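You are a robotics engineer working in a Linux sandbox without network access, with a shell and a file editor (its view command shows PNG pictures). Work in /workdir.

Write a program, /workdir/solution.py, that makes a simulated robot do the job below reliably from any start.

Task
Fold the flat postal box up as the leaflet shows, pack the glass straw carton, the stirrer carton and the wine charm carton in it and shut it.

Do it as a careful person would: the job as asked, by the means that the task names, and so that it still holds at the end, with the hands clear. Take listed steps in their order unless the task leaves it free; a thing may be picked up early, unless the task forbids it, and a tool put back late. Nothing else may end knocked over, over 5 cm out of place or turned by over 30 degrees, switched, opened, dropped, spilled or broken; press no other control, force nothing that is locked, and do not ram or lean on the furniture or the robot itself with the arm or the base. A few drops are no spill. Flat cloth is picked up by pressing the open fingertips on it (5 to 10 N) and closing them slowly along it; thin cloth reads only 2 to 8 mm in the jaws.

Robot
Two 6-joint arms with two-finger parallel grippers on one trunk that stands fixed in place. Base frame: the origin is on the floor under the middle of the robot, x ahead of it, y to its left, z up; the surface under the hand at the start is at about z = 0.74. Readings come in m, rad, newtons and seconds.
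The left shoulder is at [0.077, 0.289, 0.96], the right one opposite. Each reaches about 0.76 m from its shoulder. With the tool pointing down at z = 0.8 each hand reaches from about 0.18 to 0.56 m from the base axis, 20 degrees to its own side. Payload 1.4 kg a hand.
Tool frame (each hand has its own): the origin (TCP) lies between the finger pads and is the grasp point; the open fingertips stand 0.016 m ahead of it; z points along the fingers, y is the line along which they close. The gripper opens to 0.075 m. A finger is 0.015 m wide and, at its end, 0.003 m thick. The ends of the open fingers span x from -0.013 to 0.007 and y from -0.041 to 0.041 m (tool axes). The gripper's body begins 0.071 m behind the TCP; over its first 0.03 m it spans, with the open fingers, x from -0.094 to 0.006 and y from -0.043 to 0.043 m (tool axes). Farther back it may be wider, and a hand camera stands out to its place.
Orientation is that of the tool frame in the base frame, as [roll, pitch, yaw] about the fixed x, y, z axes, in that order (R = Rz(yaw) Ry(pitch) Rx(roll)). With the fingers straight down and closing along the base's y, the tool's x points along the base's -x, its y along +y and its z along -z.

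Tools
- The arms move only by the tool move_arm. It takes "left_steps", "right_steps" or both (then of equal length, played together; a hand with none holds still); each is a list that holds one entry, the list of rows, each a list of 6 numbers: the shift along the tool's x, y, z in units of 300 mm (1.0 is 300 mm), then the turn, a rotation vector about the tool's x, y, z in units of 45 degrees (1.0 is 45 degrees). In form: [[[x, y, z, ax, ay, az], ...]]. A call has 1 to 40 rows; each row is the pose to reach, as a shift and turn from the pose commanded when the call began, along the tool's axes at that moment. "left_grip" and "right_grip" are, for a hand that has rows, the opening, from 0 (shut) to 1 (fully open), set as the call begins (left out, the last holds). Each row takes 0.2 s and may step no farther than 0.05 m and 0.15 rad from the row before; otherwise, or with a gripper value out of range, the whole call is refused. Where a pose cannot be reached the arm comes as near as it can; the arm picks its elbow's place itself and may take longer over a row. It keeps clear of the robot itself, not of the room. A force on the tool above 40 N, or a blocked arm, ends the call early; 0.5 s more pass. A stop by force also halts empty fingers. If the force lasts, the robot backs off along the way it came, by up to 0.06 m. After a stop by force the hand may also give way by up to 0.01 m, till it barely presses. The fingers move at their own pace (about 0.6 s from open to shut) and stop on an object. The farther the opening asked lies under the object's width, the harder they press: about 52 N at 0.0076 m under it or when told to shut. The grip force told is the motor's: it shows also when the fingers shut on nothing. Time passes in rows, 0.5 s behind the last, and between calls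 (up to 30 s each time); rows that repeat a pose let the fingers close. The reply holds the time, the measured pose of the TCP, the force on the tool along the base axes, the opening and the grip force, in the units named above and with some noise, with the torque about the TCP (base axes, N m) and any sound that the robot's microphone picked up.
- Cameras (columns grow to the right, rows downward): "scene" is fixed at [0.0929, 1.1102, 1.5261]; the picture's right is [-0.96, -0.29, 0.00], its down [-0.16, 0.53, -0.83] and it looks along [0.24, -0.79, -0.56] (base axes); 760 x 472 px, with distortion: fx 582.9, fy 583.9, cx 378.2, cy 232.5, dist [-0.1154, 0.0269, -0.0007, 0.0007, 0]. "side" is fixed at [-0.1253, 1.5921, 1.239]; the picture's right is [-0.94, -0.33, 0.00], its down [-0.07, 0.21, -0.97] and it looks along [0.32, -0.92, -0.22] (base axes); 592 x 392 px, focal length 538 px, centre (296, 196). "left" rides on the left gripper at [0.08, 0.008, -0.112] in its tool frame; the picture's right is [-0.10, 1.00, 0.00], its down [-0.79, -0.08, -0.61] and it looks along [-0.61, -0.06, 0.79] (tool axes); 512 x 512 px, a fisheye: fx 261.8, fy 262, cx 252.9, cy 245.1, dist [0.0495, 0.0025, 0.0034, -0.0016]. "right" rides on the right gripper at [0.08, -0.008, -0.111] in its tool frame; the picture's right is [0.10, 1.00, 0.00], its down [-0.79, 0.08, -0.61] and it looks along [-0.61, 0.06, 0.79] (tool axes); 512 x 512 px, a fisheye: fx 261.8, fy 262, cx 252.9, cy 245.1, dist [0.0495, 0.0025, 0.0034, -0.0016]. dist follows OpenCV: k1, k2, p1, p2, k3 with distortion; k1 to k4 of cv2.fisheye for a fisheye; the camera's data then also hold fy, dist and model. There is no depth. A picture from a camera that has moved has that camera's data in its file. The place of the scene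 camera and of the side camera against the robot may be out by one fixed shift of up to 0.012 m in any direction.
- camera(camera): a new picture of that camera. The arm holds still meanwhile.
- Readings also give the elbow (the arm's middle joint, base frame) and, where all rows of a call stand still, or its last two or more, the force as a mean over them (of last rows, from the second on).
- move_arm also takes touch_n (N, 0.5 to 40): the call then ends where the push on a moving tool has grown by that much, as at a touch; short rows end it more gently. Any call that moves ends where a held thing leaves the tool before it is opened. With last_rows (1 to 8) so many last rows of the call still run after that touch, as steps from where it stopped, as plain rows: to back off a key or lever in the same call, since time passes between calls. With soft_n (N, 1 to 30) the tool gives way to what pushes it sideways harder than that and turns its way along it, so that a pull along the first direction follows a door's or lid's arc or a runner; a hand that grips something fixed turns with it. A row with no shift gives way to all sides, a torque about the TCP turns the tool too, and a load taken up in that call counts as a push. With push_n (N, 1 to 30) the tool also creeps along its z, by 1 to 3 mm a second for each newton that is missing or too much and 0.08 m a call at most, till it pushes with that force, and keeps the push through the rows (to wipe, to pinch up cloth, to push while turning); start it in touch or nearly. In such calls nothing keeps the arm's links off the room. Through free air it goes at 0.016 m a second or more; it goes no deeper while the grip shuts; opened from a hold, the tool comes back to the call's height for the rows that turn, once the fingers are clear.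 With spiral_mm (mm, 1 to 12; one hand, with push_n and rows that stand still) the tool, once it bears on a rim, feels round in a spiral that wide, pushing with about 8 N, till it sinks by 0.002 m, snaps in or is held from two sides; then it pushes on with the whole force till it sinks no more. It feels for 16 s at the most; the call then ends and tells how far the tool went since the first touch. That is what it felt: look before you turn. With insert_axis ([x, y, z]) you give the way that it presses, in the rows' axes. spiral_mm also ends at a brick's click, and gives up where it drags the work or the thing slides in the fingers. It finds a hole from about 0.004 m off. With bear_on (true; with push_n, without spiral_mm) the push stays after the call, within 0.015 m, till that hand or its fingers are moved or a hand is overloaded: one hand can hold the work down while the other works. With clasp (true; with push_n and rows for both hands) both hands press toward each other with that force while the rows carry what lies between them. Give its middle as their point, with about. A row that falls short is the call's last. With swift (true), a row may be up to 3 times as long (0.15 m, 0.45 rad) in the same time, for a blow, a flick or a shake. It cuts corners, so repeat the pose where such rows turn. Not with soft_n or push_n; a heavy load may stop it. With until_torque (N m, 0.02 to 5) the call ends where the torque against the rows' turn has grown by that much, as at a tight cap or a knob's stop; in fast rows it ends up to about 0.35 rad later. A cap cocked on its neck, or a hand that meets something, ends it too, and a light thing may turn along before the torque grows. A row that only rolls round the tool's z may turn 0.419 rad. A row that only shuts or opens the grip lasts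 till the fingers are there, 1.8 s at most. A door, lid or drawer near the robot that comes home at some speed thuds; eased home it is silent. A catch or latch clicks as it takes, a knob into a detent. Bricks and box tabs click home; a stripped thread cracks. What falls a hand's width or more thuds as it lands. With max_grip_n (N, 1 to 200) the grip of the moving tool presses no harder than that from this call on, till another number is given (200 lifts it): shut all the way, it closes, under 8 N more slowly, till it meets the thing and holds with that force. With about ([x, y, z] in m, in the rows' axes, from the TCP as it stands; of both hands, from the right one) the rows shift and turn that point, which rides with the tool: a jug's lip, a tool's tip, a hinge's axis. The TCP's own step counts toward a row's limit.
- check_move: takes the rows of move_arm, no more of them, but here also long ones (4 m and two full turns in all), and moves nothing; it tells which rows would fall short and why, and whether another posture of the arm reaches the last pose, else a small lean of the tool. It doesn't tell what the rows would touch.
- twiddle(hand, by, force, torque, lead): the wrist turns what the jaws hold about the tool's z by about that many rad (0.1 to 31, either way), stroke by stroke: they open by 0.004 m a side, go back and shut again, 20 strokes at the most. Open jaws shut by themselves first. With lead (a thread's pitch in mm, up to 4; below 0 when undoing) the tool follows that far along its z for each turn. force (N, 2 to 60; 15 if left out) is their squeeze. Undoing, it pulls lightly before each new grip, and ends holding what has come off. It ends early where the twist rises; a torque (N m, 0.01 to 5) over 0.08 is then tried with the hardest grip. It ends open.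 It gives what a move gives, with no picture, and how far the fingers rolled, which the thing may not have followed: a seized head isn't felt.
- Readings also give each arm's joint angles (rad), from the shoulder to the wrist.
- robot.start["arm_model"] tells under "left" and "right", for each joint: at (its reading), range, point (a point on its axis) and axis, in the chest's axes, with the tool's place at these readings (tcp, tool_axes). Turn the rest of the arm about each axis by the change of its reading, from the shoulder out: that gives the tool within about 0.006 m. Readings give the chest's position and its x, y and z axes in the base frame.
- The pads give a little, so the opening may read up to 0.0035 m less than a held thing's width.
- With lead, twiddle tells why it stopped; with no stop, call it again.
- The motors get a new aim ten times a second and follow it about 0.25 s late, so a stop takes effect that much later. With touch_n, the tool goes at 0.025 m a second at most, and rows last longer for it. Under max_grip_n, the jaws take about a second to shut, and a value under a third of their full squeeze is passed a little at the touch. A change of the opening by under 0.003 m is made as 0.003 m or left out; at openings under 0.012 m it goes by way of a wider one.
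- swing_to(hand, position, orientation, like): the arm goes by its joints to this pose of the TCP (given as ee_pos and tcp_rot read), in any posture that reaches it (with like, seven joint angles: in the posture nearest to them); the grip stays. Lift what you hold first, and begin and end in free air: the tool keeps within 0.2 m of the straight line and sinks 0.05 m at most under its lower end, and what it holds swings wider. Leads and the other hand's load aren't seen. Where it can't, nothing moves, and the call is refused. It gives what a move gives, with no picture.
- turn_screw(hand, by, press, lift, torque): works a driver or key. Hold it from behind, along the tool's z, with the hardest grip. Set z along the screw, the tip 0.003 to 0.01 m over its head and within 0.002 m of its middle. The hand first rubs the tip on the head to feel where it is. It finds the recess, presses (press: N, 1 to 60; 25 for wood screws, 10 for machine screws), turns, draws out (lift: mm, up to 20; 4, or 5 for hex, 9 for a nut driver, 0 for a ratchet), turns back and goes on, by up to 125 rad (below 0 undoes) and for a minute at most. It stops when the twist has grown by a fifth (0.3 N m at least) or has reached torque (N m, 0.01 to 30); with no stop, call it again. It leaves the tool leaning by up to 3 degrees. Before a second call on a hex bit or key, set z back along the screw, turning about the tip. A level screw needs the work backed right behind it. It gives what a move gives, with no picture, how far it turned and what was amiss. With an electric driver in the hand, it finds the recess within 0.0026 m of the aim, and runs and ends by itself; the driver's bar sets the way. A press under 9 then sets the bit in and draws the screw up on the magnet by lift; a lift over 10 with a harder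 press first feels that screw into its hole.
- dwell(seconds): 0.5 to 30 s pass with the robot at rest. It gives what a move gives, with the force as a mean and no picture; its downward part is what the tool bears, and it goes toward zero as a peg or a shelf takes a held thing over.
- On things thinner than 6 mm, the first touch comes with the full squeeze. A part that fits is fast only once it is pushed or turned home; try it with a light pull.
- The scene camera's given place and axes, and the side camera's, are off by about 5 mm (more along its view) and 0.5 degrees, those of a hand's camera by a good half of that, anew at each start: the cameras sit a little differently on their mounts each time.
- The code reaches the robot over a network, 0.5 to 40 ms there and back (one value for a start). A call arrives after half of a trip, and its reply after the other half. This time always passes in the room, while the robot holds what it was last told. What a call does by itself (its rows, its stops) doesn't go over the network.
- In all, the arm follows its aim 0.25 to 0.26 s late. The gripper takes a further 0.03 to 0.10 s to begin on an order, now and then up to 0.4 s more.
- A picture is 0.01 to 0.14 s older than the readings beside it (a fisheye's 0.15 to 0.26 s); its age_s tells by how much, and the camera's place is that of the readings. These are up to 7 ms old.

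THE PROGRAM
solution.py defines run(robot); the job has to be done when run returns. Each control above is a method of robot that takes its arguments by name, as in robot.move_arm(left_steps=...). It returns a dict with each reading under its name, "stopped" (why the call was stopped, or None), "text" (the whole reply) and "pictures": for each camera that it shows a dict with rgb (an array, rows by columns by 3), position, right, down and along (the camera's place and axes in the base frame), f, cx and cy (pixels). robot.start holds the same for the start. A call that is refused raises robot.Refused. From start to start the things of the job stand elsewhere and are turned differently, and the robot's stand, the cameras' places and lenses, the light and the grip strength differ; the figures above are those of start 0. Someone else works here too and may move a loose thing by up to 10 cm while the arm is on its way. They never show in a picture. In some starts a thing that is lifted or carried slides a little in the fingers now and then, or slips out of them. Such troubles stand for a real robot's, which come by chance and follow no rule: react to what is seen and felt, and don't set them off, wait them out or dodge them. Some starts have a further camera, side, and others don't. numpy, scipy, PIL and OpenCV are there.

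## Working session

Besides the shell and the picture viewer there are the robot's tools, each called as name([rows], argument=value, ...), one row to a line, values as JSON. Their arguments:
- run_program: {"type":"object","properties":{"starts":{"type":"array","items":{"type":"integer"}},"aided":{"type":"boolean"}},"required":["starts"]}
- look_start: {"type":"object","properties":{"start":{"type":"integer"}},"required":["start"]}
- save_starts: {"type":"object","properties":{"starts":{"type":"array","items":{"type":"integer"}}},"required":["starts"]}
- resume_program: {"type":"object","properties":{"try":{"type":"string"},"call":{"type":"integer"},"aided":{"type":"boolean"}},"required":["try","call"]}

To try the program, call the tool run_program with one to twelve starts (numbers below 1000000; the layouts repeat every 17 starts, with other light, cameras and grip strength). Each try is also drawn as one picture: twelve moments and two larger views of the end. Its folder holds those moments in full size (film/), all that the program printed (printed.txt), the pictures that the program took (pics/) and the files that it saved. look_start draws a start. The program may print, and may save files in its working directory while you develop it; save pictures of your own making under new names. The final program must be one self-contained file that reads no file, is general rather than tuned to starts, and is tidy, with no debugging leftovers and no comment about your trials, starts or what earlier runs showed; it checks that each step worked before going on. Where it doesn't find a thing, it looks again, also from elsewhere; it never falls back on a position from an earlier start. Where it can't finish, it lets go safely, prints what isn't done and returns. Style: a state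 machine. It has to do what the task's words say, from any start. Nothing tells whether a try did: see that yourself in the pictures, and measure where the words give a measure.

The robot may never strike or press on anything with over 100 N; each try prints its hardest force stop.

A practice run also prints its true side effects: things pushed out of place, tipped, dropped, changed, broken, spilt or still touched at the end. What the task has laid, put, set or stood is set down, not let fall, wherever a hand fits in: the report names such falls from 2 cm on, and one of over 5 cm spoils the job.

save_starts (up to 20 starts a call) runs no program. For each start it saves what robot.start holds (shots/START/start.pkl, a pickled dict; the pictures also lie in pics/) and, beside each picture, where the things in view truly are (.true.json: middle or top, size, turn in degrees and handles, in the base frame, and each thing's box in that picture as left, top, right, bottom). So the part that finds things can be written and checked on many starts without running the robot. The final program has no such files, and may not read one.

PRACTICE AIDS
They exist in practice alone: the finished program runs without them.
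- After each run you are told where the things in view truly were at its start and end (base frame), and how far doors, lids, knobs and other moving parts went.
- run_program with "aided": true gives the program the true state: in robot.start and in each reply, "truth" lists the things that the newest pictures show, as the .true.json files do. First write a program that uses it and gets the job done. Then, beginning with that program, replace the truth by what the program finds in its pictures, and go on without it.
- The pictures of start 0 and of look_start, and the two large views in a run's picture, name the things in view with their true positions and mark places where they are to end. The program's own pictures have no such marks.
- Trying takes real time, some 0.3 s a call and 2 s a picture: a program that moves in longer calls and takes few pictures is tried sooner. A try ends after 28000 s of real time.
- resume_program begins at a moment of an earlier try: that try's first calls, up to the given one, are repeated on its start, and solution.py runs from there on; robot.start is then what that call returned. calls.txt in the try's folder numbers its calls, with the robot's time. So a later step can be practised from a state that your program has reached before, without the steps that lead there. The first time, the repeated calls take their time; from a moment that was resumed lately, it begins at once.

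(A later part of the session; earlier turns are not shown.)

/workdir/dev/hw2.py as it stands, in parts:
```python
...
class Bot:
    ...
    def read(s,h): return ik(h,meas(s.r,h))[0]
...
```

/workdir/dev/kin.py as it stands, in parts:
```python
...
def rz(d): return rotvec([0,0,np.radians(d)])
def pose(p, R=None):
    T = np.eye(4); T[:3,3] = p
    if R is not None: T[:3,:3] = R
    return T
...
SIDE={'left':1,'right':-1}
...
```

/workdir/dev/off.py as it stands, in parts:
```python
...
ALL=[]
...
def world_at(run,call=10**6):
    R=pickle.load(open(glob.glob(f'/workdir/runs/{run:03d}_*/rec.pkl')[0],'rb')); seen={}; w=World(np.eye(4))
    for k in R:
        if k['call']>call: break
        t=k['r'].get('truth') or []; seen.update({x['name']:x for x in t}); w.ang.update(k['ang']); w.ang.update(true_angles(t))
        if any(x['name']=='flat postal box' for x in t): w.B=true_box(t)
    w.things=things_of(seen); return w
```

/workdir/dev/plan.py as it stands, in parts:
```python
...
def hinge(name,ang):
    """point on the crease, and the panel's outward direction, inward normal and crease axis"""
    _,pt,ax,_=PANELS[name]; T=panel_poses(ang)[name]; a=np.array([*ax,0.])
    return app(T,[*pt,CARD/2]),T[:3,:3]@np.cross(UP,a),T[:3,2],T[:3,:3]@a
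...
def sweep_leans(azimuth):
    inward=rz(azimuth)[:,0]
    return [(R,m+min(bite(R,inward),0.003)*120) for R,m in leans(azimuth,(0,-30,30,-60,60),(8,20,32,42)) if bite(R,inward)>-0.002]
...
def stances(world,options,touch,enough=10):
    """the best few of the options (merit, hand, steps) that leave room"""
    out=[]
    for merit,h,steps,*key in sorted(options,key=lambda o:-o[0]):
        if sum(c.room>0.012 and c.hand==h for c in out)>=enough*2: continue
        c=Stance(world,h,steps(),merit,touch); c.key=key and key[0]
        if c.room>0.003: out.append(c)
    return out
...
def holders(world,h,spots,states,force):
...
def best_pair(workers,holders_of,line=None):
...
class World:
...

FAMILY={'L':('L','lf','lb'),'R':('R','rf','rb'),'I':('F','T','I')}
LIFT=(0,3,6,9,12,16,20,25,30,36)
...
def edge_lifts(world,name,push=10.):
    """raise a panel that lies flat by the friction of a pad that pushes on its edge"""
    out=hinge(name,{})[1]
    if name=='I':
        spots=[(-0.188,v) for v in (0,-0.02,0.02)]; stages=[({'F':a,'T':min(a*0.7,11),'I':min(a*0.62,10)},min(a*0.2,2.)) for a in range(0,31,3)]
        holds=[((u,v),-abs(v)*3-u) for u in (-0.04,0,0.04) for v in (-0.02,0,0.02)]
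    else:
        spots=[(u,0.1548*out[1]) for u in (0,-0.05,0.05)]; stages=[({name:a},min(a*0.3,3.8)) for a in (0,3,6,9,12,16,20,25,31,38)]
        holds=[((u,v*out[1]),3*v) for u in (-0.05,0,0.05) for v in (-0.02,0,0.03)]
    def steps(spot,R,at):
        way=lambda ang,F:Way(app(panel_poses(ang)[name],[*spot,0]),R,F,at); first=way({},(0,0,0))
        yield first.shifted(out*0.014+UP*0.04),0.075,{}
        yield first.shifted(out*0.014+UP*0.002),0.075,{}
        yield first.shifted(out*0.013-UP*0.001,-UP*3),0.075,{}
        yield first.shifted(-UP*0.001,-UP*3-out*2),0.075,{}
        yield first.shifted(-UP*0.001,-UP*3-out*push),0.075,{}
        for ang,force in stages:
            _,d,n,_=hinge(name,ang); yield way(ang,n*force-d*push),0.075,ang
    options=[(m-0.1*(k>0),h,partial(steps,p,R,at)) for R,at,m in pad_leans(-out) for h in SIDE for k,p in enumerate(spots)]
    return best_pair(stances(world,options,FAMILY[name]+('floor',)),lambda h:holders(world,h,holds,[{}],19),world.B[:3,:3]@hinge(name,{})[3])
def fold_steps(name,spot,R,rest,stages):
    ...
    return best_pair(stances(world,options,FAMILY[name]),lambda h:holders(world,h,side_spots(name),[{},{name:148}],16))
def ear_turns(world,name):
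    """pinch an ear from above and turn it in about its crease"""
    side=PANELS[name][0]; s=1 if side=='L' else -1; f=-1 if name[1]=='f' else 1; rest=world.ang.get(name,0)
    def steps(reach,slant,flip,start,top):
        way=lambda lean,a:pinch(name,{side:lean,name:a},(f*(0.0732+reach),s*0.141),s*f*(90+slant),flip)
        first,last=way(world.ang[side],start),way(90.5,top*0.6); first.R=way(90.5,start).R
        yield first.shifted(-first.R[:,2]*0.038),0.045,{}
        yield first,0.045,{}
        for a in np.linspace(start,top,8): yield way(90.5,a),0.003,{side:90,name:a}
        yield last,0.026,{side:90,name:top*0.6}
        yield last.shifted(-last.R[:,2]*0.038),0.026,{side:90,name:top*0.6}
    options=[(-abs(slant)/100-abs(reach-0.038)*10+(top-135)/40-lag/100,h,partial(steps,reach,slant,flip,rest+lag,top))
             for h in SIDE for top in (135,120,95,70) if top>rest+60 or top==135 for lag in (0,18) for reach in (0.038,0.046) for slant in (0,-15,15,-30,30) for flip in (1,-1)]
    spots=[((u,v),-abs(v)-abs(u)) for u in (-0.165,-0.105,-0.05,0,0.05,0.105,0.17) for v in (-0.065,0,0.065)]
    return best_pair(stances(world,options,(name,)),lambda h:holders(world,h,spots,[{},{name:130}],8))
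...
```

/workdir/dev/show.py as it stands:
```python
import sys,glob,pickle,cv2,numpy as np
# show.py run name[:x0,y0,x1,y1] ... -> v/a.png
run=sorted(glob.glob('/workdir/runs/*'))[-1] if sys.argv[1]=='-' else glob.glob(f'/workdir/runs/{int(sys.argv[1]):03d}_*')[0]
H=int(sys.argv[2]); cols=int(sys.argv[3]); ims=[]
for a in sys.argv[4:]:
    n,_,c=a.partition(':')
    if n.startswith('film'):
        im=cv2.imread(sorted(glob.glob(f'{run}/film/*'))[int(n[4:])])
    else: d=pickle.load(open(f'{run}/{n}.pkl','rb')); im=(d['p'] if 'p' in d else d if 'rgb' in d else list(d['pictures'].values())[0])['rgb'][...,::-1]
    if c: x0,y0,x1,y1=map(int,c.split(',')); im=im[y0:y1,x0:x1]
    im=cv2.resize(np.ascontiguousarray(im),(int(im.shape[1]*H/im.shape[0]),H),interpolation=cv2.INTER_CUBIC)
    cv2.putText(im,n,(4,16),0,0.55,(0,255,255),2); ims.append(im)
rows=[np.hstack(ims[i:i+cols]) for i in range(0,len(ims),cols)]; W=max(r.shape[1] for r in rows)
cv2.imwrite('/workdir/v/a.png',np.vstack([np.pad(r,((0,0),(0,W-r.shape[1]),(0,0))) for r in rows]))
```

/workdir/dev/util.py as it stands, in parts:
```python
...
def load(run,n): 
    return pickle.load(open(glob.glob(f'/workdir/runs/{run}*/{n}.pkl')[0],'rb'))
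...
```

View /workdir/start0/pics/000_scene.png

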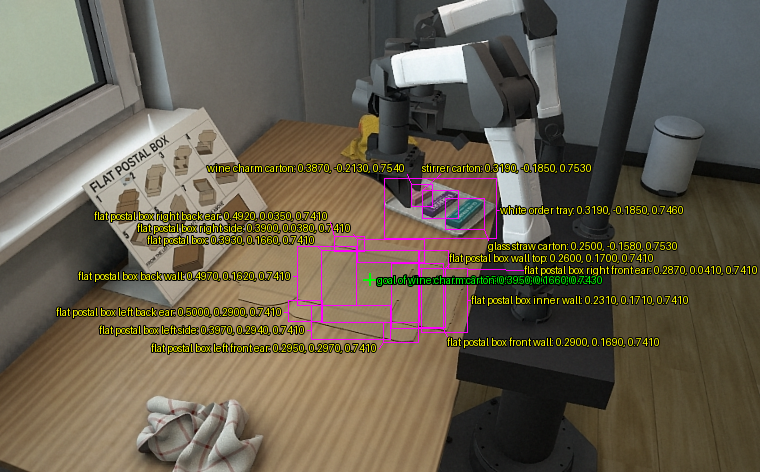

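View /workdir/v/leaf.png

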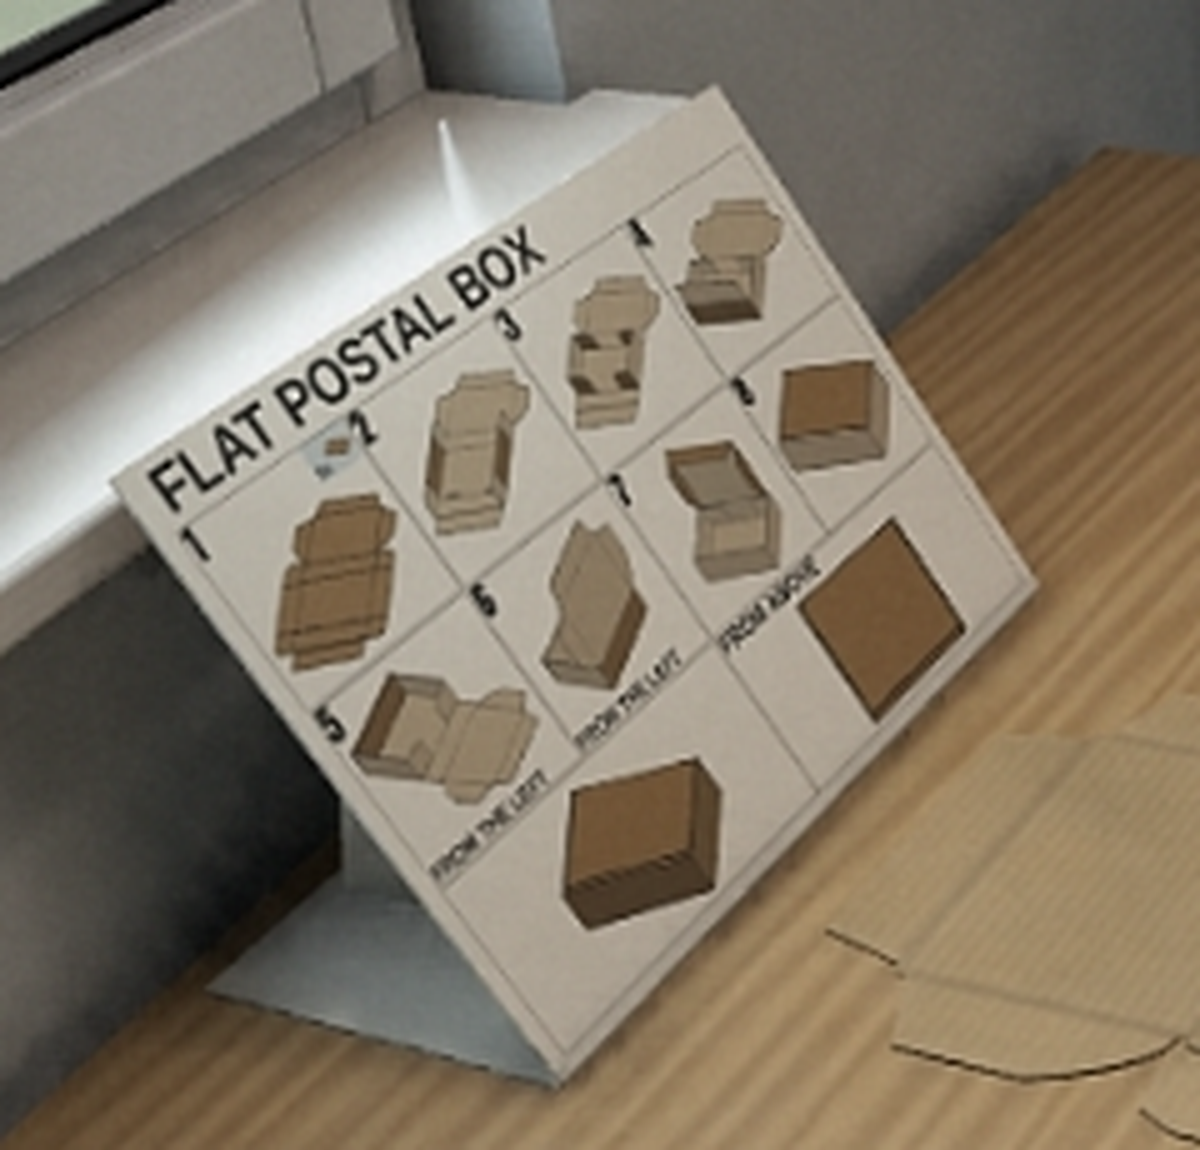

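```bash
cd /workdir/dev; python3 - <<'E'
import pickle,glob,json
R=pickle.load(open(glob.glob('/workdir/runs/042_*/rec.pkl')[0],'rb'))
k=R[-1]
for t in k['r']['truth']: print({a:b for a,b in t.items() if a not in('box',)})
print(k['r'].keys())
E
python3 show.py 42 400 2 film6 film11
```

```text
{'name': 'flat postal box', 'centre': [0.378, 0.113, 0.764], 'size': [0.203, 0.153, 0.003], 'yaw': -5.0, 'tilt': 17, 'foot_top_z': [0.74, 0.787]}
{'name': 'glass straw carton', 'centre': [0.25, -0.158, 0.753], 'size': [0.125, 0.04, 0.019], 'yaw': 71.0, 'tilt': 0, 'foot_top_z': [0.744, 0.763]}
{'name': 'flat postal box inside', 'top': [0.378, 0.115, 0.765], 'size': [0.176, 0.116], 'yaw': -5.0}
{'name': 'stirrer carton', 'centre': [0.319, -0.185, 0.753], 'size': [0.115, 0.034, 0.018], 'yaw': 68.0, 'tilt': 0, 'foot_top_z': [0.744, 0.762]}
{'name': 'wine charm carton', 'centre': [0.387, -0.213, 0.754], 'size': [0.075, 0.045, 0.02], 'yaw': 65.0, 'tilt': 0, 'foot_top_z': [0.744, 0.764]}
{'name': 'flat postal box inner wall', 'centre': [0.374, 0.069, 0.816], 'handles': [[0.375, 0.076, 0.799]], 'moves': 'turns', 'axis': [-1.0, 0.09, 0.0], 'pivot': [0.373, 0.058, 0.84], 'now': 86.7, 'shut_open': [90.0, 0.0]}
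{'name': 'flat postal box front wall', 'centre': [0.372, 0.046, 0.812], 'moves': 'turns', 'axis': [-1.0, 0.09, 0.0], 'pivot': [0.372, 0.04, 0.786], 'now': 86.6, 'shut_open': [90.0, 0.0]}
{'name': 'flat postal box wall top', 'centre': [0.373, 0.055, 0.839], 'moves': 'turns', 'axis': [-1.0, 0.09, 0.0], 'pivot': [0.373, 0.052, 0.837], 'now': 56.0, 'shut_open': [90.0, 0.0]}
{'name': 'flat postal box left front ear', 'centre': [0.3, 0.057, 0.811], 'handles': [[0.323, 0.052, 0.802]], 'moves': 'turns', 'axis': [-0.01, 0.29, 0.96], 'pivot': [0.271, 0.06, 0.811], 'now': 89.3, 'shut_open': [90.0, 0.0]}
{'name': 'flat postal box left side', 'centre': [0.277, 0.13, 0.789], 'moves': 'turns', 'axis': [0.08, 0.95, -0.29], 'pivot': [0.277, 0.122, 0.764], 'now': 88.2, 'shut_open': [90.0, 0.0]}
{'name': 'flat postal box right side', 'centre': [0.481, 0.112, 0.789], 'moves': 'turns', 'axis': [-0.08, -0.95, 0.29], 'pivot': [0.479, 0.104, 0.764], 'now': 88.2, 'shut_open': [90.0, 0.0]}
{'name': 'flat postal box left back ear', 'centre': [0.312, 0.202, 0.767], 'handles': [[0.335, 0.201, 0.757]], 'moves': 'turns', 'axis': [0.01, -0.29, -0.96], 'pivot': [0.283, 0.2, 0.768], 'now': 80.1, 'shut_open': [90.0, 0.0]}
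{'name': 'flat postal box right back ear', 'centre': [0.459, 0.189, 0.767], 'handles': [[0.437, 0.194, 0.763]], 'moves': 'turns', 'axis': [0.06, 0.29, 0.96], 'pivot': [0.487, 0.181, 0.768], 'now': 80.0, 'shut_open': [90.0, 0.0]}
{'name': 'flat postal box back wall', 'centre': [0.387, 0.212, 0.745], 'moves': 'turns', 'axis': [1.0, -0.09, 0.0], 'pivot': [0.385, 0.186, 0.741], 'now': 23.9, 'shut_open': [90.0, 0.0]}
{'name': 'white order tray', 'centre': [0.319, -0.185, 0.746], 'size': [0.18, 0.24, 0.012], 'yaw': 68.0, 'tilt': 0, 'foot_top_z': [0.74, 0.752]}
{'name': 'flat postal box lid', 'centre': [0.395, 0.305, 0.773], 'moves': 'turns', 'axis': [1.0, -0.09, 0.0], 'pivot': [0.389, 0.238, 0.748], 'now': 13.7, 'shut_open': [90.0, 0.0]}
dict_keys(['stopped', 'text', 'time', 'left_ee_pos', 'left_tcp_rot', 'left_contact_force', 'left_torque', 'left_opening', 'left_grasp_force', 'left_joint angles', 'left_elbow', 'right_ee_pos', 'right_tcp_rot', 'right_contact_force', 'right_torque', 'right_opening', 'right_grasp_force', 'right_joint angles', 'right_elbow', "left joints allow a turn about the tool's z of", 'chest position', 'chest axes', 'truth'])
```

```bash
cd /workdir; cat > solution.py <<'E'
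import time,os
def run(robot):
    t=time.time(); f=open('log.txt','w')
    for k in range(6):
        robot.move_arm(left_steps=[[[0,0,-0.05*((i//10)%2),0,0,0] for i in range(39)]+[[0]*6]])
    t1=time.time()
    for c in ('left','scene','right'): robot.camera(camera=c)
    t2=time.time()
    import numpy as np
    x=0
    for i in range(3000000): x+=i*i
    print(f'{t%10000:.0f} {t1%10000:.0f} {t2%10000:.0f} {time.time()-t2:.2f}',os.cpu_count(),file=f); f.close()
E
```

```text
(no output)
```

run_program(starts=[1,2,3,4,5,6], aided=true)

```text
start 1: the program ran to its end; ended at 51 s after 9 calls; force stops 0; side effects: none; picture: runs/043_start1/film.png
truly, at the start (base frame, m): flat postal box middle [0.352, 0.164, 0.741], turned -106.0 degrees; glass straw carton middle [0.329, -0.269, 0.753], turned 157.0 degrees; flat postal box inside top [0.354, 0.164, 0.743], turned -106.0 degrees; stirrer carton middle [0.362, -0.202, 0.753], turned 154.0 degrees; wine charm carton middle [0.395, -0.137, 0.754], turned 151.0 degrees; white order tray middle [0.362, -0.202, 0.746], turned 154.0 degrees; flat postal box right side middle [0.316, 0.042, 0.741], turned to 0.0 degrees (shut 90.0, open 0.0); flat postal box right front ear middle [0.218, 0.071, 0.741], turned to -0.0 degrees (shut 90.0, open 0.0); flat postal box right back ear middle [0.414, 0.013, 0.741], turned to 0.0 degrees (shut 90.0, open 0.0); flat postal box front wall middle [0.253, 0.194, 0.741], turned to -0.0 degrees (shut 90.0, open 0.0); flat postal box back wall middle [0.451, 0.135, 0.741], turned to -0.0 degrees (shut 90.0, open 0.0); flat postal box wall top middle [0.225, 0.202, 0.741], turned to -0.0 degrees (shut 90.0, open 0.0); flat postal box inner wall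 middle [0.196, 0.21, 0.741], turned to -0.0 degrees (shut 90.0, open 0.0); flat postal box right lid wing middle [0.515, -0.006, 0.741], turned to 0.0 degrees (shut 90.0, open 0.0); flat postal box left side middle [0.389, 0.287, 0.741], turned to 0.0 degrees (shut 90.0, open 0.0); flat postal box lid middle [0.545, 0.107, 0.741], turned to 0.0 degrees (shut 90.0, open 0.0)
truly, at the end (base frame, m): flat postal box middle [0.352, 0.164, 0.741], turned -106.0 degrees; glass straw carton middle [0.329, -0.269, 0.753], turned 157.0 degrees; flat postal box inside top [0.354, 0.164, 0.743], turned -106.0 degrees; stirrer carton middle [0.362, -0.202, 0.753], turned 154.0 degrees; wine charm carton middle [0.395, -0.137, 0.754], turned 151.0 degrees; white order tray middle [0.362, -0.202, 0.746], turned 154.0 degrees; flat postal box right side middle [0.316, 0.042, 0.741], turned to 0.0 degrees (shut 90.0, open 0.0); flat postal box right front ear middle [0.218, 0.071, 0.741], turned to -0.0 degrees (shut 90.0, open 0.0); flat postal box right back ear middle [0.414, 0.013, 0.741], turned to 0.0 degrees (shut 90.0, open 0.0); flat postal box front wall middle [0.253, 0.194, 0.741], turned to -0.0 degrees (shut 90.0, open 0.0); flat postal box back wall middle [0.451, 0.135, 0.741], turned to -0.0 degrees (shut 90.0, open 0.0); flat postal box wall top middle [0.225, 0.202, 0.741], turned to -0.0 degrees (shut 90.0, open 0.0); flat postal box inner wall middle [0.196, 0.21, 0.741], turned to -0.0 degrees (shut 90.0, open 0.0); flat postal box right lid wing middle [0.515, -0.006, 0.741], turned to 0.0 degrees (shut 90.0, open 0.0); flat postal box left side middle [0.389, 0.287, 0.741], turned to 0.0 degrees (shut 90.0, open 0.0); flat postal box lid middle [0.545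, 0.107, 0.741], turned to 0.0 degrees (shut 90.0, open 0.0)
truly, parts that move: flat postal box right side turns from 90 (shut) to 0 (open) degrees: 0 at the start, 0 to 0 on the way, 0 at the end; flat postal box right front ear turns from 90 (shut) to 0 (open) degrees: -0 at the start, -0 to -0 on the way, -0 at the end; flat postal box right back ear turns from 90 (shut) to 0 (open) degrees: 0 at the start, 0 to 0 on the way, 0 at the end; flat postal box front wall turns from 90 (shut) to 0 (open) degrees: -0 at the start, -0 to -0 on the way, -0 at the end; flat postal box back wall turns from 90 (shut) to 0 (open) degrees: -0 at the start, -0 to -0 on the way, -0 at the end; flat postal box wall top turns from 90 (shut) to 0 (open) degrees: -0 at the start, -0 to -0 on the way, -0 at the end; flat postal box inner wall turns from 90 (shut) to 0 (open) degrees: -0 at the start, -0 to -0 on the way, -0 at the end; flat postal box right lid wing turns from 90 (shut) to 0 (open) degrees: 0 at the start, 0 to 0 on the way, 0 at the end

start 2: the program ran to its end; ended at 51 s after 9 calls; force stops 0; side effects: none; picture: runs/043_start2/film.png
truly, at the start (base frame, m): flat postal box middle [0.449, 0.145, 0.741], turned -89.0 degrees; glass straw carton middle [0.455, -0.109, 0.753], turned 21.0 degrees; flat postal box inside top [0.45, 0.145, 0.743], turned -89.0 degrees; stirrer carton middle [0.478, -0.18, 0.753], turned 18.0 degrees; wine charm carton middle [0.501, -0.249, 0.754], turned 15.0 degrees; flat postal box inner wall middle [0.286, 0.143, 0.741], turned to -0.0 degrees (shut 90.0, open 0.0); flat postal box wall top middle [0.315, 0.144, 0.741], turned to -0.0 degrees (shut 90.0, open 0.0); flat postal box front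 wall middle [0.345, 0.144, 0.741], turned to -0.0 degrees (shut 90.0, open 0.0); white order tray middle [0.478, -0.18, 0.746], turned 18.0 degrees; flat postal box right front ear middle [0.347, 0.016, 0.741], turned to -0.0 degrees (shut 90.0, open 0.0); flat postal box left front ear middle [0.345, 0.272, 0.741], turned to -0.0 degrees (shut 90.0, open 0.0); flat postal box right side middle [0.45, 0.017, 0.741], turned to 0.0 degrees (shut 90.0, open 0.0); flat postal box left side middle [0.447, 0.273, 0.741], turned to 0.0 degrees (shut 90.0, open 0.0); flat postal box back wall middle [0.552, 0.146, 0.741], turned to -0.0 degrees (shut 90.0, open 0.0); flat postal box right back ear middle [0.552, 0.018, 0.741], turned to 0.0 degrees (shut 90.0, open 0.0); flat postal box left back ear middle [0.55, 0.274, 0.741], turned to 0.0 degrees (shut 90.0, open 0.0)
truly, at the end (base frame, m): flat postal box middle [0.449, 0.145, 0.741], turned -89.0 degrees; glass straw carton middle [0.455, -0.109, 0.753], turned 21.0 degrees; flat postal box inside top [0.45, 0.145, 0.743], turned -89.0 degrees; stirrer carton middle [0.478, -0.18, 0.753], turned 18.0 degrees; wine charm carton middle [0.501, -0.249, 0.754], turned 15.0 degrees; flat postal box inner wall middle [0.286, 0.143, 0.741], turned to -0.0 degrees (shut 90.0, open 0.0); flat postal box wall top middle [0.315, 0.144, 0.741], turned to -0.0 degrees (shut 90.0, open 0.0); flat postal box front wall middle [0.345, 0.144, 0.741], turned to -0.0 degrees (shut 90.0, open 0.0); white order tray middle [0.478, -0.18, 0.746], turned 18.0 degrees; flat postal box right front ear middle [0.347, 0.016, 0.741], turned to -0.0 degrees (shut 90.0, open 0.0); flat postal box left front ear middle [0.345, 0.272, 0.741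], turned to -0.0 degrees (shut 90.0, open 0.0); flat postal box right side middle [0.45, 0.017, 0.741], turned to 0.0 degrees (shut 90.0, open 0.0); flat postal box left side middle [0.447, 0.273, 0.741], turned to 0.0 degrees (shut 90.0, open 0.0); flat postal box back wall middle [0.552, 0.146, 0.741], turned to -0.0 degrees (shut 90.0, open 0.0); flat postal box right back ear middle [0.552, 0.018, 0.741], turned to 0.0 degrees (shut 90.0, open 0.0); flat postal box left back ear middle [0.55, 0.274, 0.741], turned to 0.0 degrees (shut 90.0, open 0.0)
truly, parts that move: flat postal box inner wall turns from 90 (shut) to 0 (open) degrees: -0 at the start, -0 to -0 on the way, -0 at the end; flat postal box wall top turns from 90 (shut) to 0 (open) degrees: -0 at the start, -0 to -0 on the way, -0 at the end; flat postal box front wall turns from 90 (shut) to 0 (open) degrees: -0 at the start, -0 to -0 on the way, -0 at the end; flat postal box right front ear turns from 90 (shut) to 0 (open) degrees: -0 at the start, -0 to -0 on the way, -0 at the end; flat postal box left front ear turns from 90 (shut) to 0 (open) degrees: -0 at the start, -0 to -0 on the way, -0 at the end; flat postal box right side turns from 90 (shut) to 0 (open) degrees: 0 at the start, 0 to 0 on the way, 0 at the end; flat postal box left side turns from 90 (shut) to 0 (open) degrees: 0 at the start, 0 to 0 on the way, 0 at the end; flat postal box back wall turns from 90 (shut) to 0 (open) degrees: -0 at the start, -0 to -0 on the way, -0 at the end

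start 3: the program ran to its end; ended at 51 s after 9 calls; force stops 0; side effects: none; picture: runs/043_start3/film.png
truly, at the start (base frame, m): flat postal box middle [0.467, 0.347, 0.741], turned -101.0 degrees; glass straw carton middle [0.428, 0.005, 0.753], turned 50.0 degrees; flat postal box inside top [0.468, 0.347, 0.743], turned -101.0 degrees; stirrer carton middle [0.483, -0.046, 0.753], turned 47.0 degrees; wine charm carton middle [0.536, -0.096, 0.754], turned 44.0 degrees; flat postal box right front ear middle [0.342, 0.241, 0.741], turned to -0.0 degrees (shut 90.0, open 0.0); flat postal box wall top middle [0.336, 0.372, 0.741], turned to -0.0 degrees (shut 90.0, open 0.0); flat postal box inner wall middle [0.307, 0.378, 0.741], turned to 0.0 degrees (shut 90.0, open 0.0); flat postal box front wall middle [0.365, 0.367, 0.741], turned to -0.0 degrees (shut 90.0, open 0.0); flat postal box right side middle [0.443, 0.221, 0.741], turned to 0.0 degrees (shut 90.0, open 0.0); flat postal box right back ear middle [0.544, 0.203, 0.741], turned to 0.0 degrees (shut 90.0, open 0.0); flat postal box left front ear middle [0.39, 0.492, 0.741], turned to -0.0 degrees (shut 90.0, open 0.0); flat postal box back wall middle [0.568, 0.328, 0.741], turned to -0.0 degrees (shut 90.0, open 0.0); flat postal box left side middle [0.49, 0.473, 0.741], turned to 0.0 degrees (shut 90.0, open 0.0); yellow t-shirt middle [0.629, -0.328, 0.772], its own corners (two of the hem, then the upper outer ends) [[0.625, -0.249, 0.741], [0.633, -0.321, 0.741], [0.531, -0.377, 0.741], [0.706, -0.273, 0.741]], the middle of its top edge [0.607, -0.412, 0.745], 20% lying open; flat postal box right lid wing middle [0.646, 0.194, 0.741], turned to 0.0 degrees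 (shut 90.0, open 0.0)
truly, at the end (base frame, m): flat postal box middle [0.467, 0.347, 0.741], turned -101.0 degrees; glass straw carton middle [0.428, 0.005, 0.753], turned 50.0 degrees; flat postal box inside top [0.468, 0.347, 0.743], turned -101.0 degrees; stirrer carton middle [0.483, -0.046, 0.753], turned 47.0 degrees; wine charm carton middle [0.536, -0.096, 0.754], turned 44.0 degrees; flat postal box right front ear middle [0.342, 0.241, 0.741], turned to -0.0 degrees (shut 90.0, open 0.0); flat postal box wall top middle [0.336, 0.372, 0.741], turned to -0.0 degrees (shut 90.0, open 0.0); flat postal box inner wall middle [0.307, 0.378, 0.741], turned to 0.0 degrees (shut 90.0, open 0.0); flat postal box front wall middle [0.365, 0.367, 0.741], turned to -0.0 degrees (shut 90.0, open 0.0); flat postal box right side middle [0.443, 0.221, 0.741], turned to 0.0 degrees (shut 90.0, open 0.0); flat postal box right back ear middle [0.544, 0.203, 0.741], turned to 0.0 degrees (shut 90.0, open 0.0); flat postal box left front ear middle [0.39, 0.492, 0.741], turned to -0.0 degrees (shut 90.0, open 0.0); flat postal box back wall middle [0.568, 0.328, 0.741], turned to -0.0 degrees (shut 90.0, open 0.0); flat postal box left side middle [0.49, 0.473, 0.741], turned to 0.0 degrees (shut 90.0, open 0.0); yellow t-shirt middle [0.629, -0.328, 0.772], its own corners (two of the hem, then the upper outer ends) [[0.625, -0.249, 0.741], [0.633, -0.321, 0.741], [0.531, -0.377, 0.741], [0.706, -0.273, 0.741]], the middle of its top edge [0.607, -0.412, 0.745], 20% lying open; flat postal box right lid wing middle [0.646, 0.194, 0.741], turned to 0.0 degrees (shut 90.0, open 0.0)
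truly, parts that move: flat postal box right front ear turns from 90 (shut) to 0 (open) degrees: -0 at the start, -0 to -0 on the way, -0 at the end; flat postal box wall top turns from 90 (shut) to 0 (open) degrees: -0 at the start, -0 to -0 on the way, -0 at the end; flat postal box inner wall turns from 90 (shut) to 0 (open) degrees: 0 at the start, 0 to 0 on the way, 0 at the end; flat postal box front wall turns from 90 (shut) to 0 (open) degrees: -0 at the start, -0 to -0 on the way, -0 at the end; flat postal box right side turns from 90 (shut) to 0 (open) degrees: 0 at the start, 0 to 0 on the way, 0 at the end; flat postal box right back ear turns from 90 (shut) to 0 (open) degrees: 0 at the start, 0 to 0 on the way, 0 at the end; flat postal box left front ear turns from 90 (shut) to 0 (open) degrees: -0 at the start, -0 to -0 on the way, -0 at the end; flat postal box back wall turns from 90 (shut) to 0 (open) degrees: -0 at the start, -0 to -0 on the way, -0 at the end

start 4: the program ran to its end; ended at 51 s after 9 calls; force stops 0; side effects: none; picture: runs/043_start4/film.png
truly, at the start (base frame, m): flat postal box middle [0.425, 0.233, 0.741], turned -64.0 degrees; glass straw carton middle [0.635, -0.188, 0.753], turned -124.0 degrees; flat postal box inside top [0.427, 0.234, 0.743], turned -64.0 degrees; stirrer carton middle [0.575, -0.143, 0.753], turned -127.0 degrees; wine charm carton middle [0.517, -0.098, 0.754], turned -130.0 degrees; flat postal box inner wall middle [0.279, 0.162, 0.741], turned to -0.0 degrees (shut 90.0, open 0.0); flat postal box wall top middle [0.306, 0.175, 0.741], turned to -0.0 degrees (shut 90.0, open 0.0); flat postal box front wall middle [0.333, 0.188, 0.741], turned to -0.0 degrees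 (shut 90.0, open 0.0); flat postal box left front ear middle [0.277, 0.304, 0.741], turned to -0.0 degrees (shut 90.0, open 0.0); flat postal box right front ear middle [0.389, 0.073, 0.741], turned to -0.0 degrees (shut 90.0, open 0.0); flat postal box left side middle [0.369, 0.349, 0.741], turned to 0.0 degrees (shut 90.0, open 0.0); flat postal box right side middle [0.481, 0.118, 0.741], turned to 0.0 degrees (shut 90.0, open 0.0); flat postal box back wall middle [0.518, 0.279, 0.741], turned to -0.0 degrees (shut 90.0, open 0.0); flat postal box left back ear middle [0.462, 0.393, 0.741], turned to 0.0 degrees (shut 90.0, open 0.0); flat postal box right back ear middle [0.574, 0.163, 0.741], turned to 0.0 degrees (shut 90.0, open 0.0); flat postal box lid middle [0.606, 0.321, 0.741], turned to 0.0 degrees (shut 90.0, open 0.0)
truly, at the end (base frame, m): flat postal box middle [0.425, 0.233, 0.741], turned -64.0 degrees; glass straw carton middle [0.635, -0.188, 0.753], turned -124.0 degrees; flat postal box inside top [0.427, 0.234, 0.743], turned -64.0 degrees; stirrer carton middle [0.575, -0.143, 0.753], turned -127.0 degrees; wine charm carton middle [0.517, -0.098, 0.754], turned -130.0 degrees; flat postal box inner wall middle [0.279, 0.162, 0.741], turned to -0.0 degrees (shut 90.0, open 0.0); flat postal box wall top middle [0.306, 0.175, 0.741], turned to -0.0 degrees (shut 90.0, open 0.0); flat postal box front wall middle [0.333, 0.188, 0.741], turned to -0.0 degrees (shut 90.0, open 0.0); flat postal box left front ear middle [0.277, 0.304, 0.741], turned to -0.0 degrees (shut 90.0, open 0.0); flat postal box right front ear middle [0.389, 0.073, 0.741], turned to -0.0 degrees (shut 90.0, open 0.0); flat postal box left side middle [0.369,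 0.349, 0.741], turned to 0.0 degrees (shut 90.0, open 0.0); flat postal box right side middle [0.481, 0.118, 0.741], turned to 0.0 degrees (shut 90.0, open 0.0); flat postal box back wall middle [0.518, 0.279, 0.741], turned to -0.0 degrees (shut 90.0, open 0.0); flat postal box left back ear middle [0.462, 0.393, 0.741], turned to 0.0 degrees (shut 90.0, open 0.0); flat postal box right back ear middle [0.574, 0.163, 0.741], turned to 0.0 degrees (shut 90.0, open 0.0); flat postal box lid middle [0.606, 0.321, 0.741], turned to 0.0 degrees (shut 90.0, open 0.0)
truly, parts that move: flat postal box inner wall turns from 90 (shut) to 0 (open) degrees: -0 at the start, -0 to -0 on the way, -0 at the end; flat postal box wall top turns from 90 (shut) to 0 (open) degrees: -0 at the start, -0 to -0 on the way, -0 at the end; flat postal box front wall turns from 90 (shut) to 0 (open) degrees: -0 at the start, -0 to -0 on the way, -0 at the end; flat postal box left front ear turns from 90 (shut) to 0 (open) degrees: -0 at the start, -0 to -0 on the way, -0 at the end; flat postal box right front ear turns from 90 (shut) to 0 (open) degrees: -0 at the start, -0 to -0 on the way, -0 at the end; flat postal box left side turns from 90 (shut) to 0 (open) degrees: 0 at the start, 0 to 0 on the way, 0 at the end; flat postal box right side turns from 90 (shut) to 0 (open) degrees: 0 at the start, 0 to 0 on the way, 0 at the end; flat postal box back wall turns from 90 (shut) to 0 (open) degrees: -0 at the start, -0 to -0 on the way, -0 at the end

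start 5: the program ran to its end; ended at 51 s after 9 calls; force stops 0; side effects: none; picture: runs/043_start5/film.png
truly, at the start (base frame, m): flat postal box middle [0.387, 0.286, 0.741], turned 26.0 degrees; glass straw carton middle [0.244, -0.133, 0.753], turned 90.0 degrees; flat postal box inside top [0.386, 0.287, 0.743], turned 26.0 degrees; stirrer carton middle [0.319, -0.137, 0.753], turned 87.0 degrees; wine charm carton middle [0.392, -0.142, 0.754], turned 84.0 degrees; flat postal box left side middle [0.272, 0.229, 0.741], turned to 0.0 degrees (shut 90.0, open 0.0); flat postal box left front ear middle [0.317, 0.137, 0.741], turned to -0.0 degrees (shut 90.0, open 0.0); flat postal box left back ear middle [0.227, 0.322, 0.741], turned to 0.0 degrees (shut 90.0, open 0.0); flat postal box front wall middle [0.433, 0.193, 0.741], turned to -0.0 degrees (shut 90.0, open 0.0); flat postal box wall top middle [0.446, 0.166, 0.741], turned to -0.0 degrees (shut 90.0, open 0.0); flat postal box inner wall middle [0.459, 0.14, 0.741], turned to 0.0 degrees (shut 90.0, open 0.0); flat postal box back wall middle [0.342, 0.379, 0.741], turned to -0.0 degrees (shut 90.0, open 0.0); yellow t-shirt middle [0.58, -0.378, 0.772], its own corners (two of the hem, then the upper outer ends) [[0.575, -0.299, 0.741], [0.583, -0.371, 0.741], [0.481, -0.427, 0.741], [0.656, -0.323, 0.741]], the middle of its top edge [0.557, -0.462, 0.745], 20% lying open; flat postal box left lid wing middle [0.192, 0.418, 0.741], turned to 0.0 degrees (shut 90.0, open 0.0); white order tray middle [0.319, -0.137, 0.746], turned 87.0 degrees; flat postal box right side middle [0.502, 0.342, 0.741], turned to 0.0 degrees (shut 90.0, open 0.0)
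truly, at the end (base frame, m): flat postal box middle [0.387, 0.286, 0.741], turned 26.0 degrees; glass straw carton middle [0.244, -0.133, 0.753], turned 90.0 degrees; flat postal box inside top [0.386, 0.287, 0.743], turned 26.0 degrees; stirrer carton middle [0.319, -0.137, 0.753], turned 87.0 degrees; wine charm carton middle [0.392, -0.142, 0.754], turned 84.0 degrees; flat postal box left side middle [0.272, 0.229, 0.741], turned to 0.0 degrees (shut 90.0, open 0.0); flat postal box left front ear middle [0.317, 0.137, 0.741], turned to -0.0 degrees (shut 90.0, open 0.0); flat postal box left back ear middle [0.227, 0.322, 0.741], turned to 0.0 degrees (shut 90.0, open 0.0); flat postal box front wall middle [0.433, 0.193, 0.741], turned to -0.0 degrees (shut 90.0, open 0.0); flat postal box wall top middle [0.446, 0.166, 0.741], turned to -0.0 degrees (shut 90.0, open 0.0); flat postal box inner wall middle [0.459, 0.14, 0.741], turned to 0.0 degrees (shut 90.0, open 0.0); flat postal box back wall middle [0.342, 0.379, 0.741], turned to -0.0 degrees (shut 90.0, open 0.0); yellow t-shirt middle [0.58, -0.378, 0.772], its own corners (two of the hem, then the upper outer ends) [[0.575, -0.299, 0.741], [0.583, -0.371, 0.741], [0.481, -0.427, 0.741], [0.656, -0.323, 0.741]], the middle of its top edge [0.557, -0.462, 0.745], 20% lying open; flat postal box left lid wing middle [0.192, 0.418, 0.741], turned to 0.0 degrees (shut 90.0, open 0.0); white order tray middle [0.319, -0.137, 0.746], turned 87.0 degrees; flat postal box right side middle [0.502, 0.342, 0.741], turned to 0.0 degrees (shut 90.0, open 0.0)
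truly, parts that move: flat postal box left side turns from 90 (shut) to 0 (open) degrees: 0 at the start, 0 to 0 on the way, 0 at the end; flat postal box left front ear turns from 90 (shut) to 0 (open) degrees: -0 at the start, -0 to -0 on the way, -0 at the end; flat postal box left back ear turns from 90 (shut) to 0 (open) degrees: 0 at the start, 0 to 0 on the way, 0 at the end; flat postal box front wall turns from 90 (shut) to 0 (open) degrees: -0 at the start, -0 to -0 on the way, -0 at the end; flat postal box wall top turns from 90 (shut) to 0 (open) degrees: -0 at the start, -0 to -0 on the way, -0 at the end; flat postal box inner wall turns from 90 (shut) to 0 (open) degrees: 0 at the start, 0 to 0 on the way, 0 at the end; flat postal box back wall turns from 90 (shut) to 0 (open) degrees: -0 at the start, -0 to -0 on the way, -0 at the end; flat postal box left lid wing turns from 90 (shut) to 0 (open) degrees: 0 at the start, 0 to 0 on the way, 0 at the end

start 6: the program ran to its end; ended at 51 s after 9 calls; force stops 0; side effects: none; picture: runs/043_start6/film.png
truly, at the start (base frame, m): flat postal box middle [0.415, 0.251, 0.741], turned -43.0 degrees; glass straw carton middle [0.411, -0.178, 0.753], turned -123.0 degrees; flat postal box inside top [0.416, 0.252, 0.743], turned -43.0 degrees; stirrer carton middle [0.35, -0.134, 0.753], turned -126.0 degrees; wine charm carton middle [0.291, -0.09, 0.754], turned -129.0 degrees; flat postal box left side middle [0.322, 0.338, 0.741], turned to 0.0 degrees (shut 90.0, open 0.0); flat postal box back wall middle [0.486, 0.326, 0.741], turned to -0.0 degrees (shut 90.0, open 0.0); flat postal box front wall middle [0.344, 0.175, 0.741], turned to -0.0 degrees (shut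 90.0, open 0.0); flat postal box left back ear middle [0.392, 0.413, 0.741], turned to 0.0 degrees (shut 90.0, open 0.0); flat postal box left front ear middle [0.252, 0.264, 0.741], turned to -0.0 degrees (shut 90.0, open 0.0); flat postal box wall top middle [0.324, 0.154, 0.741], turned to -0.0 degrees (shut 90.0, open 0.0); flat postal box inner wall middle [0.304, 0.132, 0.741], turned to 0.0 degrees (shut 90.0, open 0.0); flat postal box right side middle [0.508, 0.163, 0.741], turned to 0.0 degrees (shut 90.0, open 0.0); flat postal box lid middle [0.553, 0.397, 0.741], turned to 0.0 degrees (shut 90.0, open 0.0); flat postal box right back ear middle [0.579, 0.238, 0.741], turned to 0.0 degrees (shut 90.0, open 0.0); flat postal box left lid wing middle [0.47, 0.48, 0.741], turned to 0.0 degrees (shut 90.0, open 0.0)
truly, at the end (base frame, m): flat postal box middle [0.415, 0.251, 0.741], turned -43.0 degrees; glass straw carton middle [0.411, -0.178, 0.753], turned -123.0 degrees; flat postal box inside top [0.416, 0.252, 0.743], turned -43.0 degrees; stirrer carton middle [0.35, -0.134, 0.753], turned -126.0 degrees; wine charm carton middle [0.291, -0.09, 0.754], turned -129.0 degrees; flat postal box left side middle [0.322, 0.338, 0.741], turned to 0.0 degrees (shut 90.0, open 0.0); flat postal box back wall middle [0.486, 0.326, 0.741], turned to -0.0 degrees (shut 90.0, open 0.0); flat postal box front wall middle [0.344, 0.175, 0.741], turned to -0.0 degrees (shut 90.0, open 0.0); flat postal box left back ear middle [0.392, 0.413, 0.741], turned to 0.0 degrees (shut 90.0, open 0.0); flat postal box left front ear middle [0.252, 0.264, 0.741], turned to -0.0 degrees (shut 90.0, open 0.0); flat postal box wall top middle [0.324, 0.154, 0.741], turned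 to -0.0 degrees (shut 90.0, open 0.0); flat postal box inner wall middle [0.304, 0.132, 0.741], turned to 0.0 degrees (shut 90.0, open 0.0); flat postal box right side middle [0.508, 0.163, 0.741], turned to 0.0 degrees (shut 90.0, open 0.0); flat postal box lid middle [0.553, 0.397, 0.741], turned to 0.0 degrees (shut 90.0, open 0.0); flat postal box right back ear middle [0.579, 0.238, 0.741], turned to 0.0 degrees (shut 90.0, open 0.0); flat postal box right front ear middle [0.438, 0.088, 0.741], turned to -0.0 degrees (shut 90.0, open 0.0)
truly, parts that move: flat postal box left side turns from 90 (shut) to 0 (open) degrees: 0 at the start, 0 to 0 on the way, 0 at the end; flat postal box back wall turns from 90 (shut) to 0 (open) degrees: -0 at the start, -0 to -0 on the way, -0 at the end; flat postal box front wall turns from 90 (shut) to 0 (open) degrees: -0 at the start, -0 to -0 on the way, -0 at the end; flat postal box left back ear turns from 90 (shut) to 0 (open) degrees: 0 at the start, 0 to 0 on the way, 0 at the end; flat postal box left front ear turns from 90 (shut) to 0 (open) degrees: -0 at the start, -0 to -0 on the way, -0 at the end; flat postal box wall top turns from 90 (shut) to 0 (open) degrees: -0 at the start, -0 to -0 on the way, -0 at the end; flat postal box inner wall turns from 90 (shut) to 0 (open) degrees: 0 at the start, 0 to 0 on the way, 0 at the end; flat postal box right side turns from 90 (shut) to 0 (open) degrees: 0 at the start, 0 to 0 on the way, 0 at the end
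```

```bash
cd /workdir/runs; for d in $(ls -d * | sort | tail -6); do echo $d $(cat $d/log.txt); done
```

```text
043_start1 1529 1547 1551 0.14 2
043_start2 1545 1564 1566 0.15 2
043_start3 1548 1568 1570 0.15 2
043_start4 1529 1547 1551 0.14 2
043_start5 1529 1547 1551 0.15 2
043_start6 1526 1545 1548 0.15 2
```

```bash
cd /workdir/dev; python3 - <<'E'
s=open('plan.py').read()
s=s.replace("""FAMILY={'L':('L','lf','lb'),'R':('R','rf','rb'),'I':('F','T','I')}""","""FAMILY={'L':('L','lf','lb'),'R':('R','rf','rb'),'I':('F','T','I'),'lw':('lw',),'rw':('rw',),'P':('P',)}
# the middle of the free edge, how far the hand may stand aside of it, the force that folds the panel there, the middle of the panel that is held down
EDGE={'L':((0,0.1548),0.05,3.8,(0,0)),'R':((0,-0.1548),0.05,3.8,(0,0)),'lw':((0.218,0.142),0.018,4.,(0.218,0)),'rw':((0.218,-0.142),0.018,4.,(0.218,0)),'P':((0.318,0),0.045,5.5,(0.195,0))}
def spots_for(name):
    e,aside,force,m=EDGE[name]; _,out,_,axis=hinge(name,{}); out,axis=out[:2],axis[:2]
    deep=(-0.015,0,0.015) if name=='P' else (-0.02,0,0.03)
    return [e+axis*aside*k for k in (0,-1,1)],[(m+axis*aside*k+out*d,3*d) for k in (0,-1,1) for d in deep],force""")
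s=s.replace("""        spots=[(u,0.1548*out[1]) for u in (0,-0.05,0.05)]; stages=[({name:a},min(a*0.3,3.8)) for a in (0,3,6,9,12,16,20,25,31,38)]
        holds=[((u,v*out[1]),3*v) for u in (-0.05,0,0.05) for v in (-0.02,0,0.03)]""","""        spots,holds,force=spots_for(name); stages=[({name:a},force*min(a/12.7,1)) for a in (0,3,6,9,12,16,20,25,31,38)]; push=max(push,2.4*force)""")
s=s.replace("FAMILY[name]+('floor',)),lambda h:holders(world,h,holds,[{}],19)","FAMILY[name]+('floor','D')),lambda h:holders(world,h,holds,[{}],19)")
s=s.replace("def ear_turns","""def lid_sweeps(world,name):
    rest={name:world.ang.get(name,0)}; spots,holds,force=spots_for(name); _,out,_,axis=hinge(name,{})
    stages=[({name:a},force) for a in (20,30,42,55,68,82,96,110,124,136,148,160)]+[({name:172},force+3)]
    holds=[(np.array(EDGE[name][3])+axis[:2]*a-out[:2]*d,-3*d) for a in (-0.06,-0.03,0,0.03) for d in ((0,0.02) if name=='P' else (0,0.02,0.045))]
    options=[(m-0.1*(k>0),h,partial(fold_steps,name,p,R,rest,stages)) for R,m in sweep_leans(np.degrees(np.arctan2(-out[1],-out[0]))) for h in SIDE for k,p in enumerate(spots)]
    return best_pair(stances(world,options,FAMILY[name]+('D',)),lambda h:holders(world,h,holds,[{},{name:170}],16))
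def ear_turns""")
open('plan.py','w').write(s)
E
cat t1.py; cat > t6.py <<'E'
from off import *
import sys,time
w0=world_at(41,271); w0.ang['rf']=90
for x,y,a in eval(sys.argv[1]):
    o=f'{x} {y} {a}:'; t=time.time()
    for n in ('lw','rw','P'):
        w=World(pose([x,y,TABLE],rz(a)),w0.ang,w0.things)
        p,s=edge_lifts(w,n); o+=f' | {n} {p[0].hand[0] if p else "-"} {s:.1f} F{p[1].force if p else 0:.0f}'
        w.ang[n]=20
        p,s=lid_sweeps(w,n); o+=f' {p[0].hand[0] if p else "-"} {s:.1f}'; ALL.clear()
    print(o,f'{time.time()-t:.0f}s',flush=True)
E
(python3 t6.py "[(0.41,0.10,90),(0.36,0.10,70),(0.33,0.12,45),(0.28,0.16,0),(0.30,0.28,-45),(0.41,0.36,-90)]" > /tmp/a.txt &
python3 t6.py "[(0.46,0.10,110),(0.48,0.12,135),(0.52,0.14,160),(0.54,0.18,180),(0.50,0.30,-135)]" > /tmp/b.txt; wait); cat /tmp/a.txt /tmp/b.txt
```

```text
from off import *
import time,sys
def show(n,r):
    (p,top)=r
    return f'{n}:{top:4.1f}{p[0].hand[0]}' if p else f'{n}:  -- '
for c in eval(sys.argv[1]):
  for a in (60,85,110,135,160,180):
    B=pose([*c,0.74],rz(a)); t=time.time(); o=[]
    for e in ('lw','rw'):
      for r in (0,50): ALL.clear(); o.append(show(e,wing_turns(World(B,{**SHUT,'B':45,e:r}),e)))
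    ALL.clear()
    print(c,f'{a:4d}',' '.join(o),flush=True)
0.41 0.1 90: | lw - -99.0 F0 l -6.6 | rw - -99.0 F0 - -99.0 | P l 0.6 F12 l 1.4 2s
0.36 0.1 70: | lw - -99.0 F0 l 0.4 | rw - -99.0 F0 - -99.0 | P l 0.0 F12 l -4.6 2s
0.33 0.12 45: | lw - -99.0 F0 - -99.0 | rw - -99.0 F0 - -99.0 | P - -99.0 F0 - -99.0 2s
0.28 0.16 0: | lw l 1.0 F13 l 1.9 | rw r 0.8 F19 r 2.1 | P l -0.5 F13 - -99.0 3s
0.3 0.28 -45: | lw l 1.2 F17 l 1.5 | rw r 1.8 F19 r 2.3 | P r 0.6 F19 r 1.9 10s
0.41 0.36 -90: | lw l 1.7 F18 - -99.0 | rw r 1.1 F19 l 1.7 | P r 1.3 F19 r 2.2 10s
0.46 0.1 110: | lw r -0.1 F19 l -8.0 | rw l 0.4 F12 l 0.9 | P l 0.9 F13 l 1.9 3s
0.48 0.12 135: | lw r 1.2 F19 l -8.3 | rw l 1.0 F14 l 1.9 | P l -0.2 F13 l 1.6 4s
0.52 0.14 160: | lw r 1.7 F19 r 1.7 | rw l 1.5 F17 l 2.2 | P l 0.6 F17 - -99.0 7s
0.54 0.18 180: | lw r 1.8 F19 r 2.3 | rw l 1.6 F18 l 2.2 | P l 0.8 F17 - -99.0 10s
0.5 0.3 -135: | lw l 1.8 F19 r 1.9 | rw l 1.6 F18 l 1.7 | P r 1.5 F19 r 1.8 13s
```

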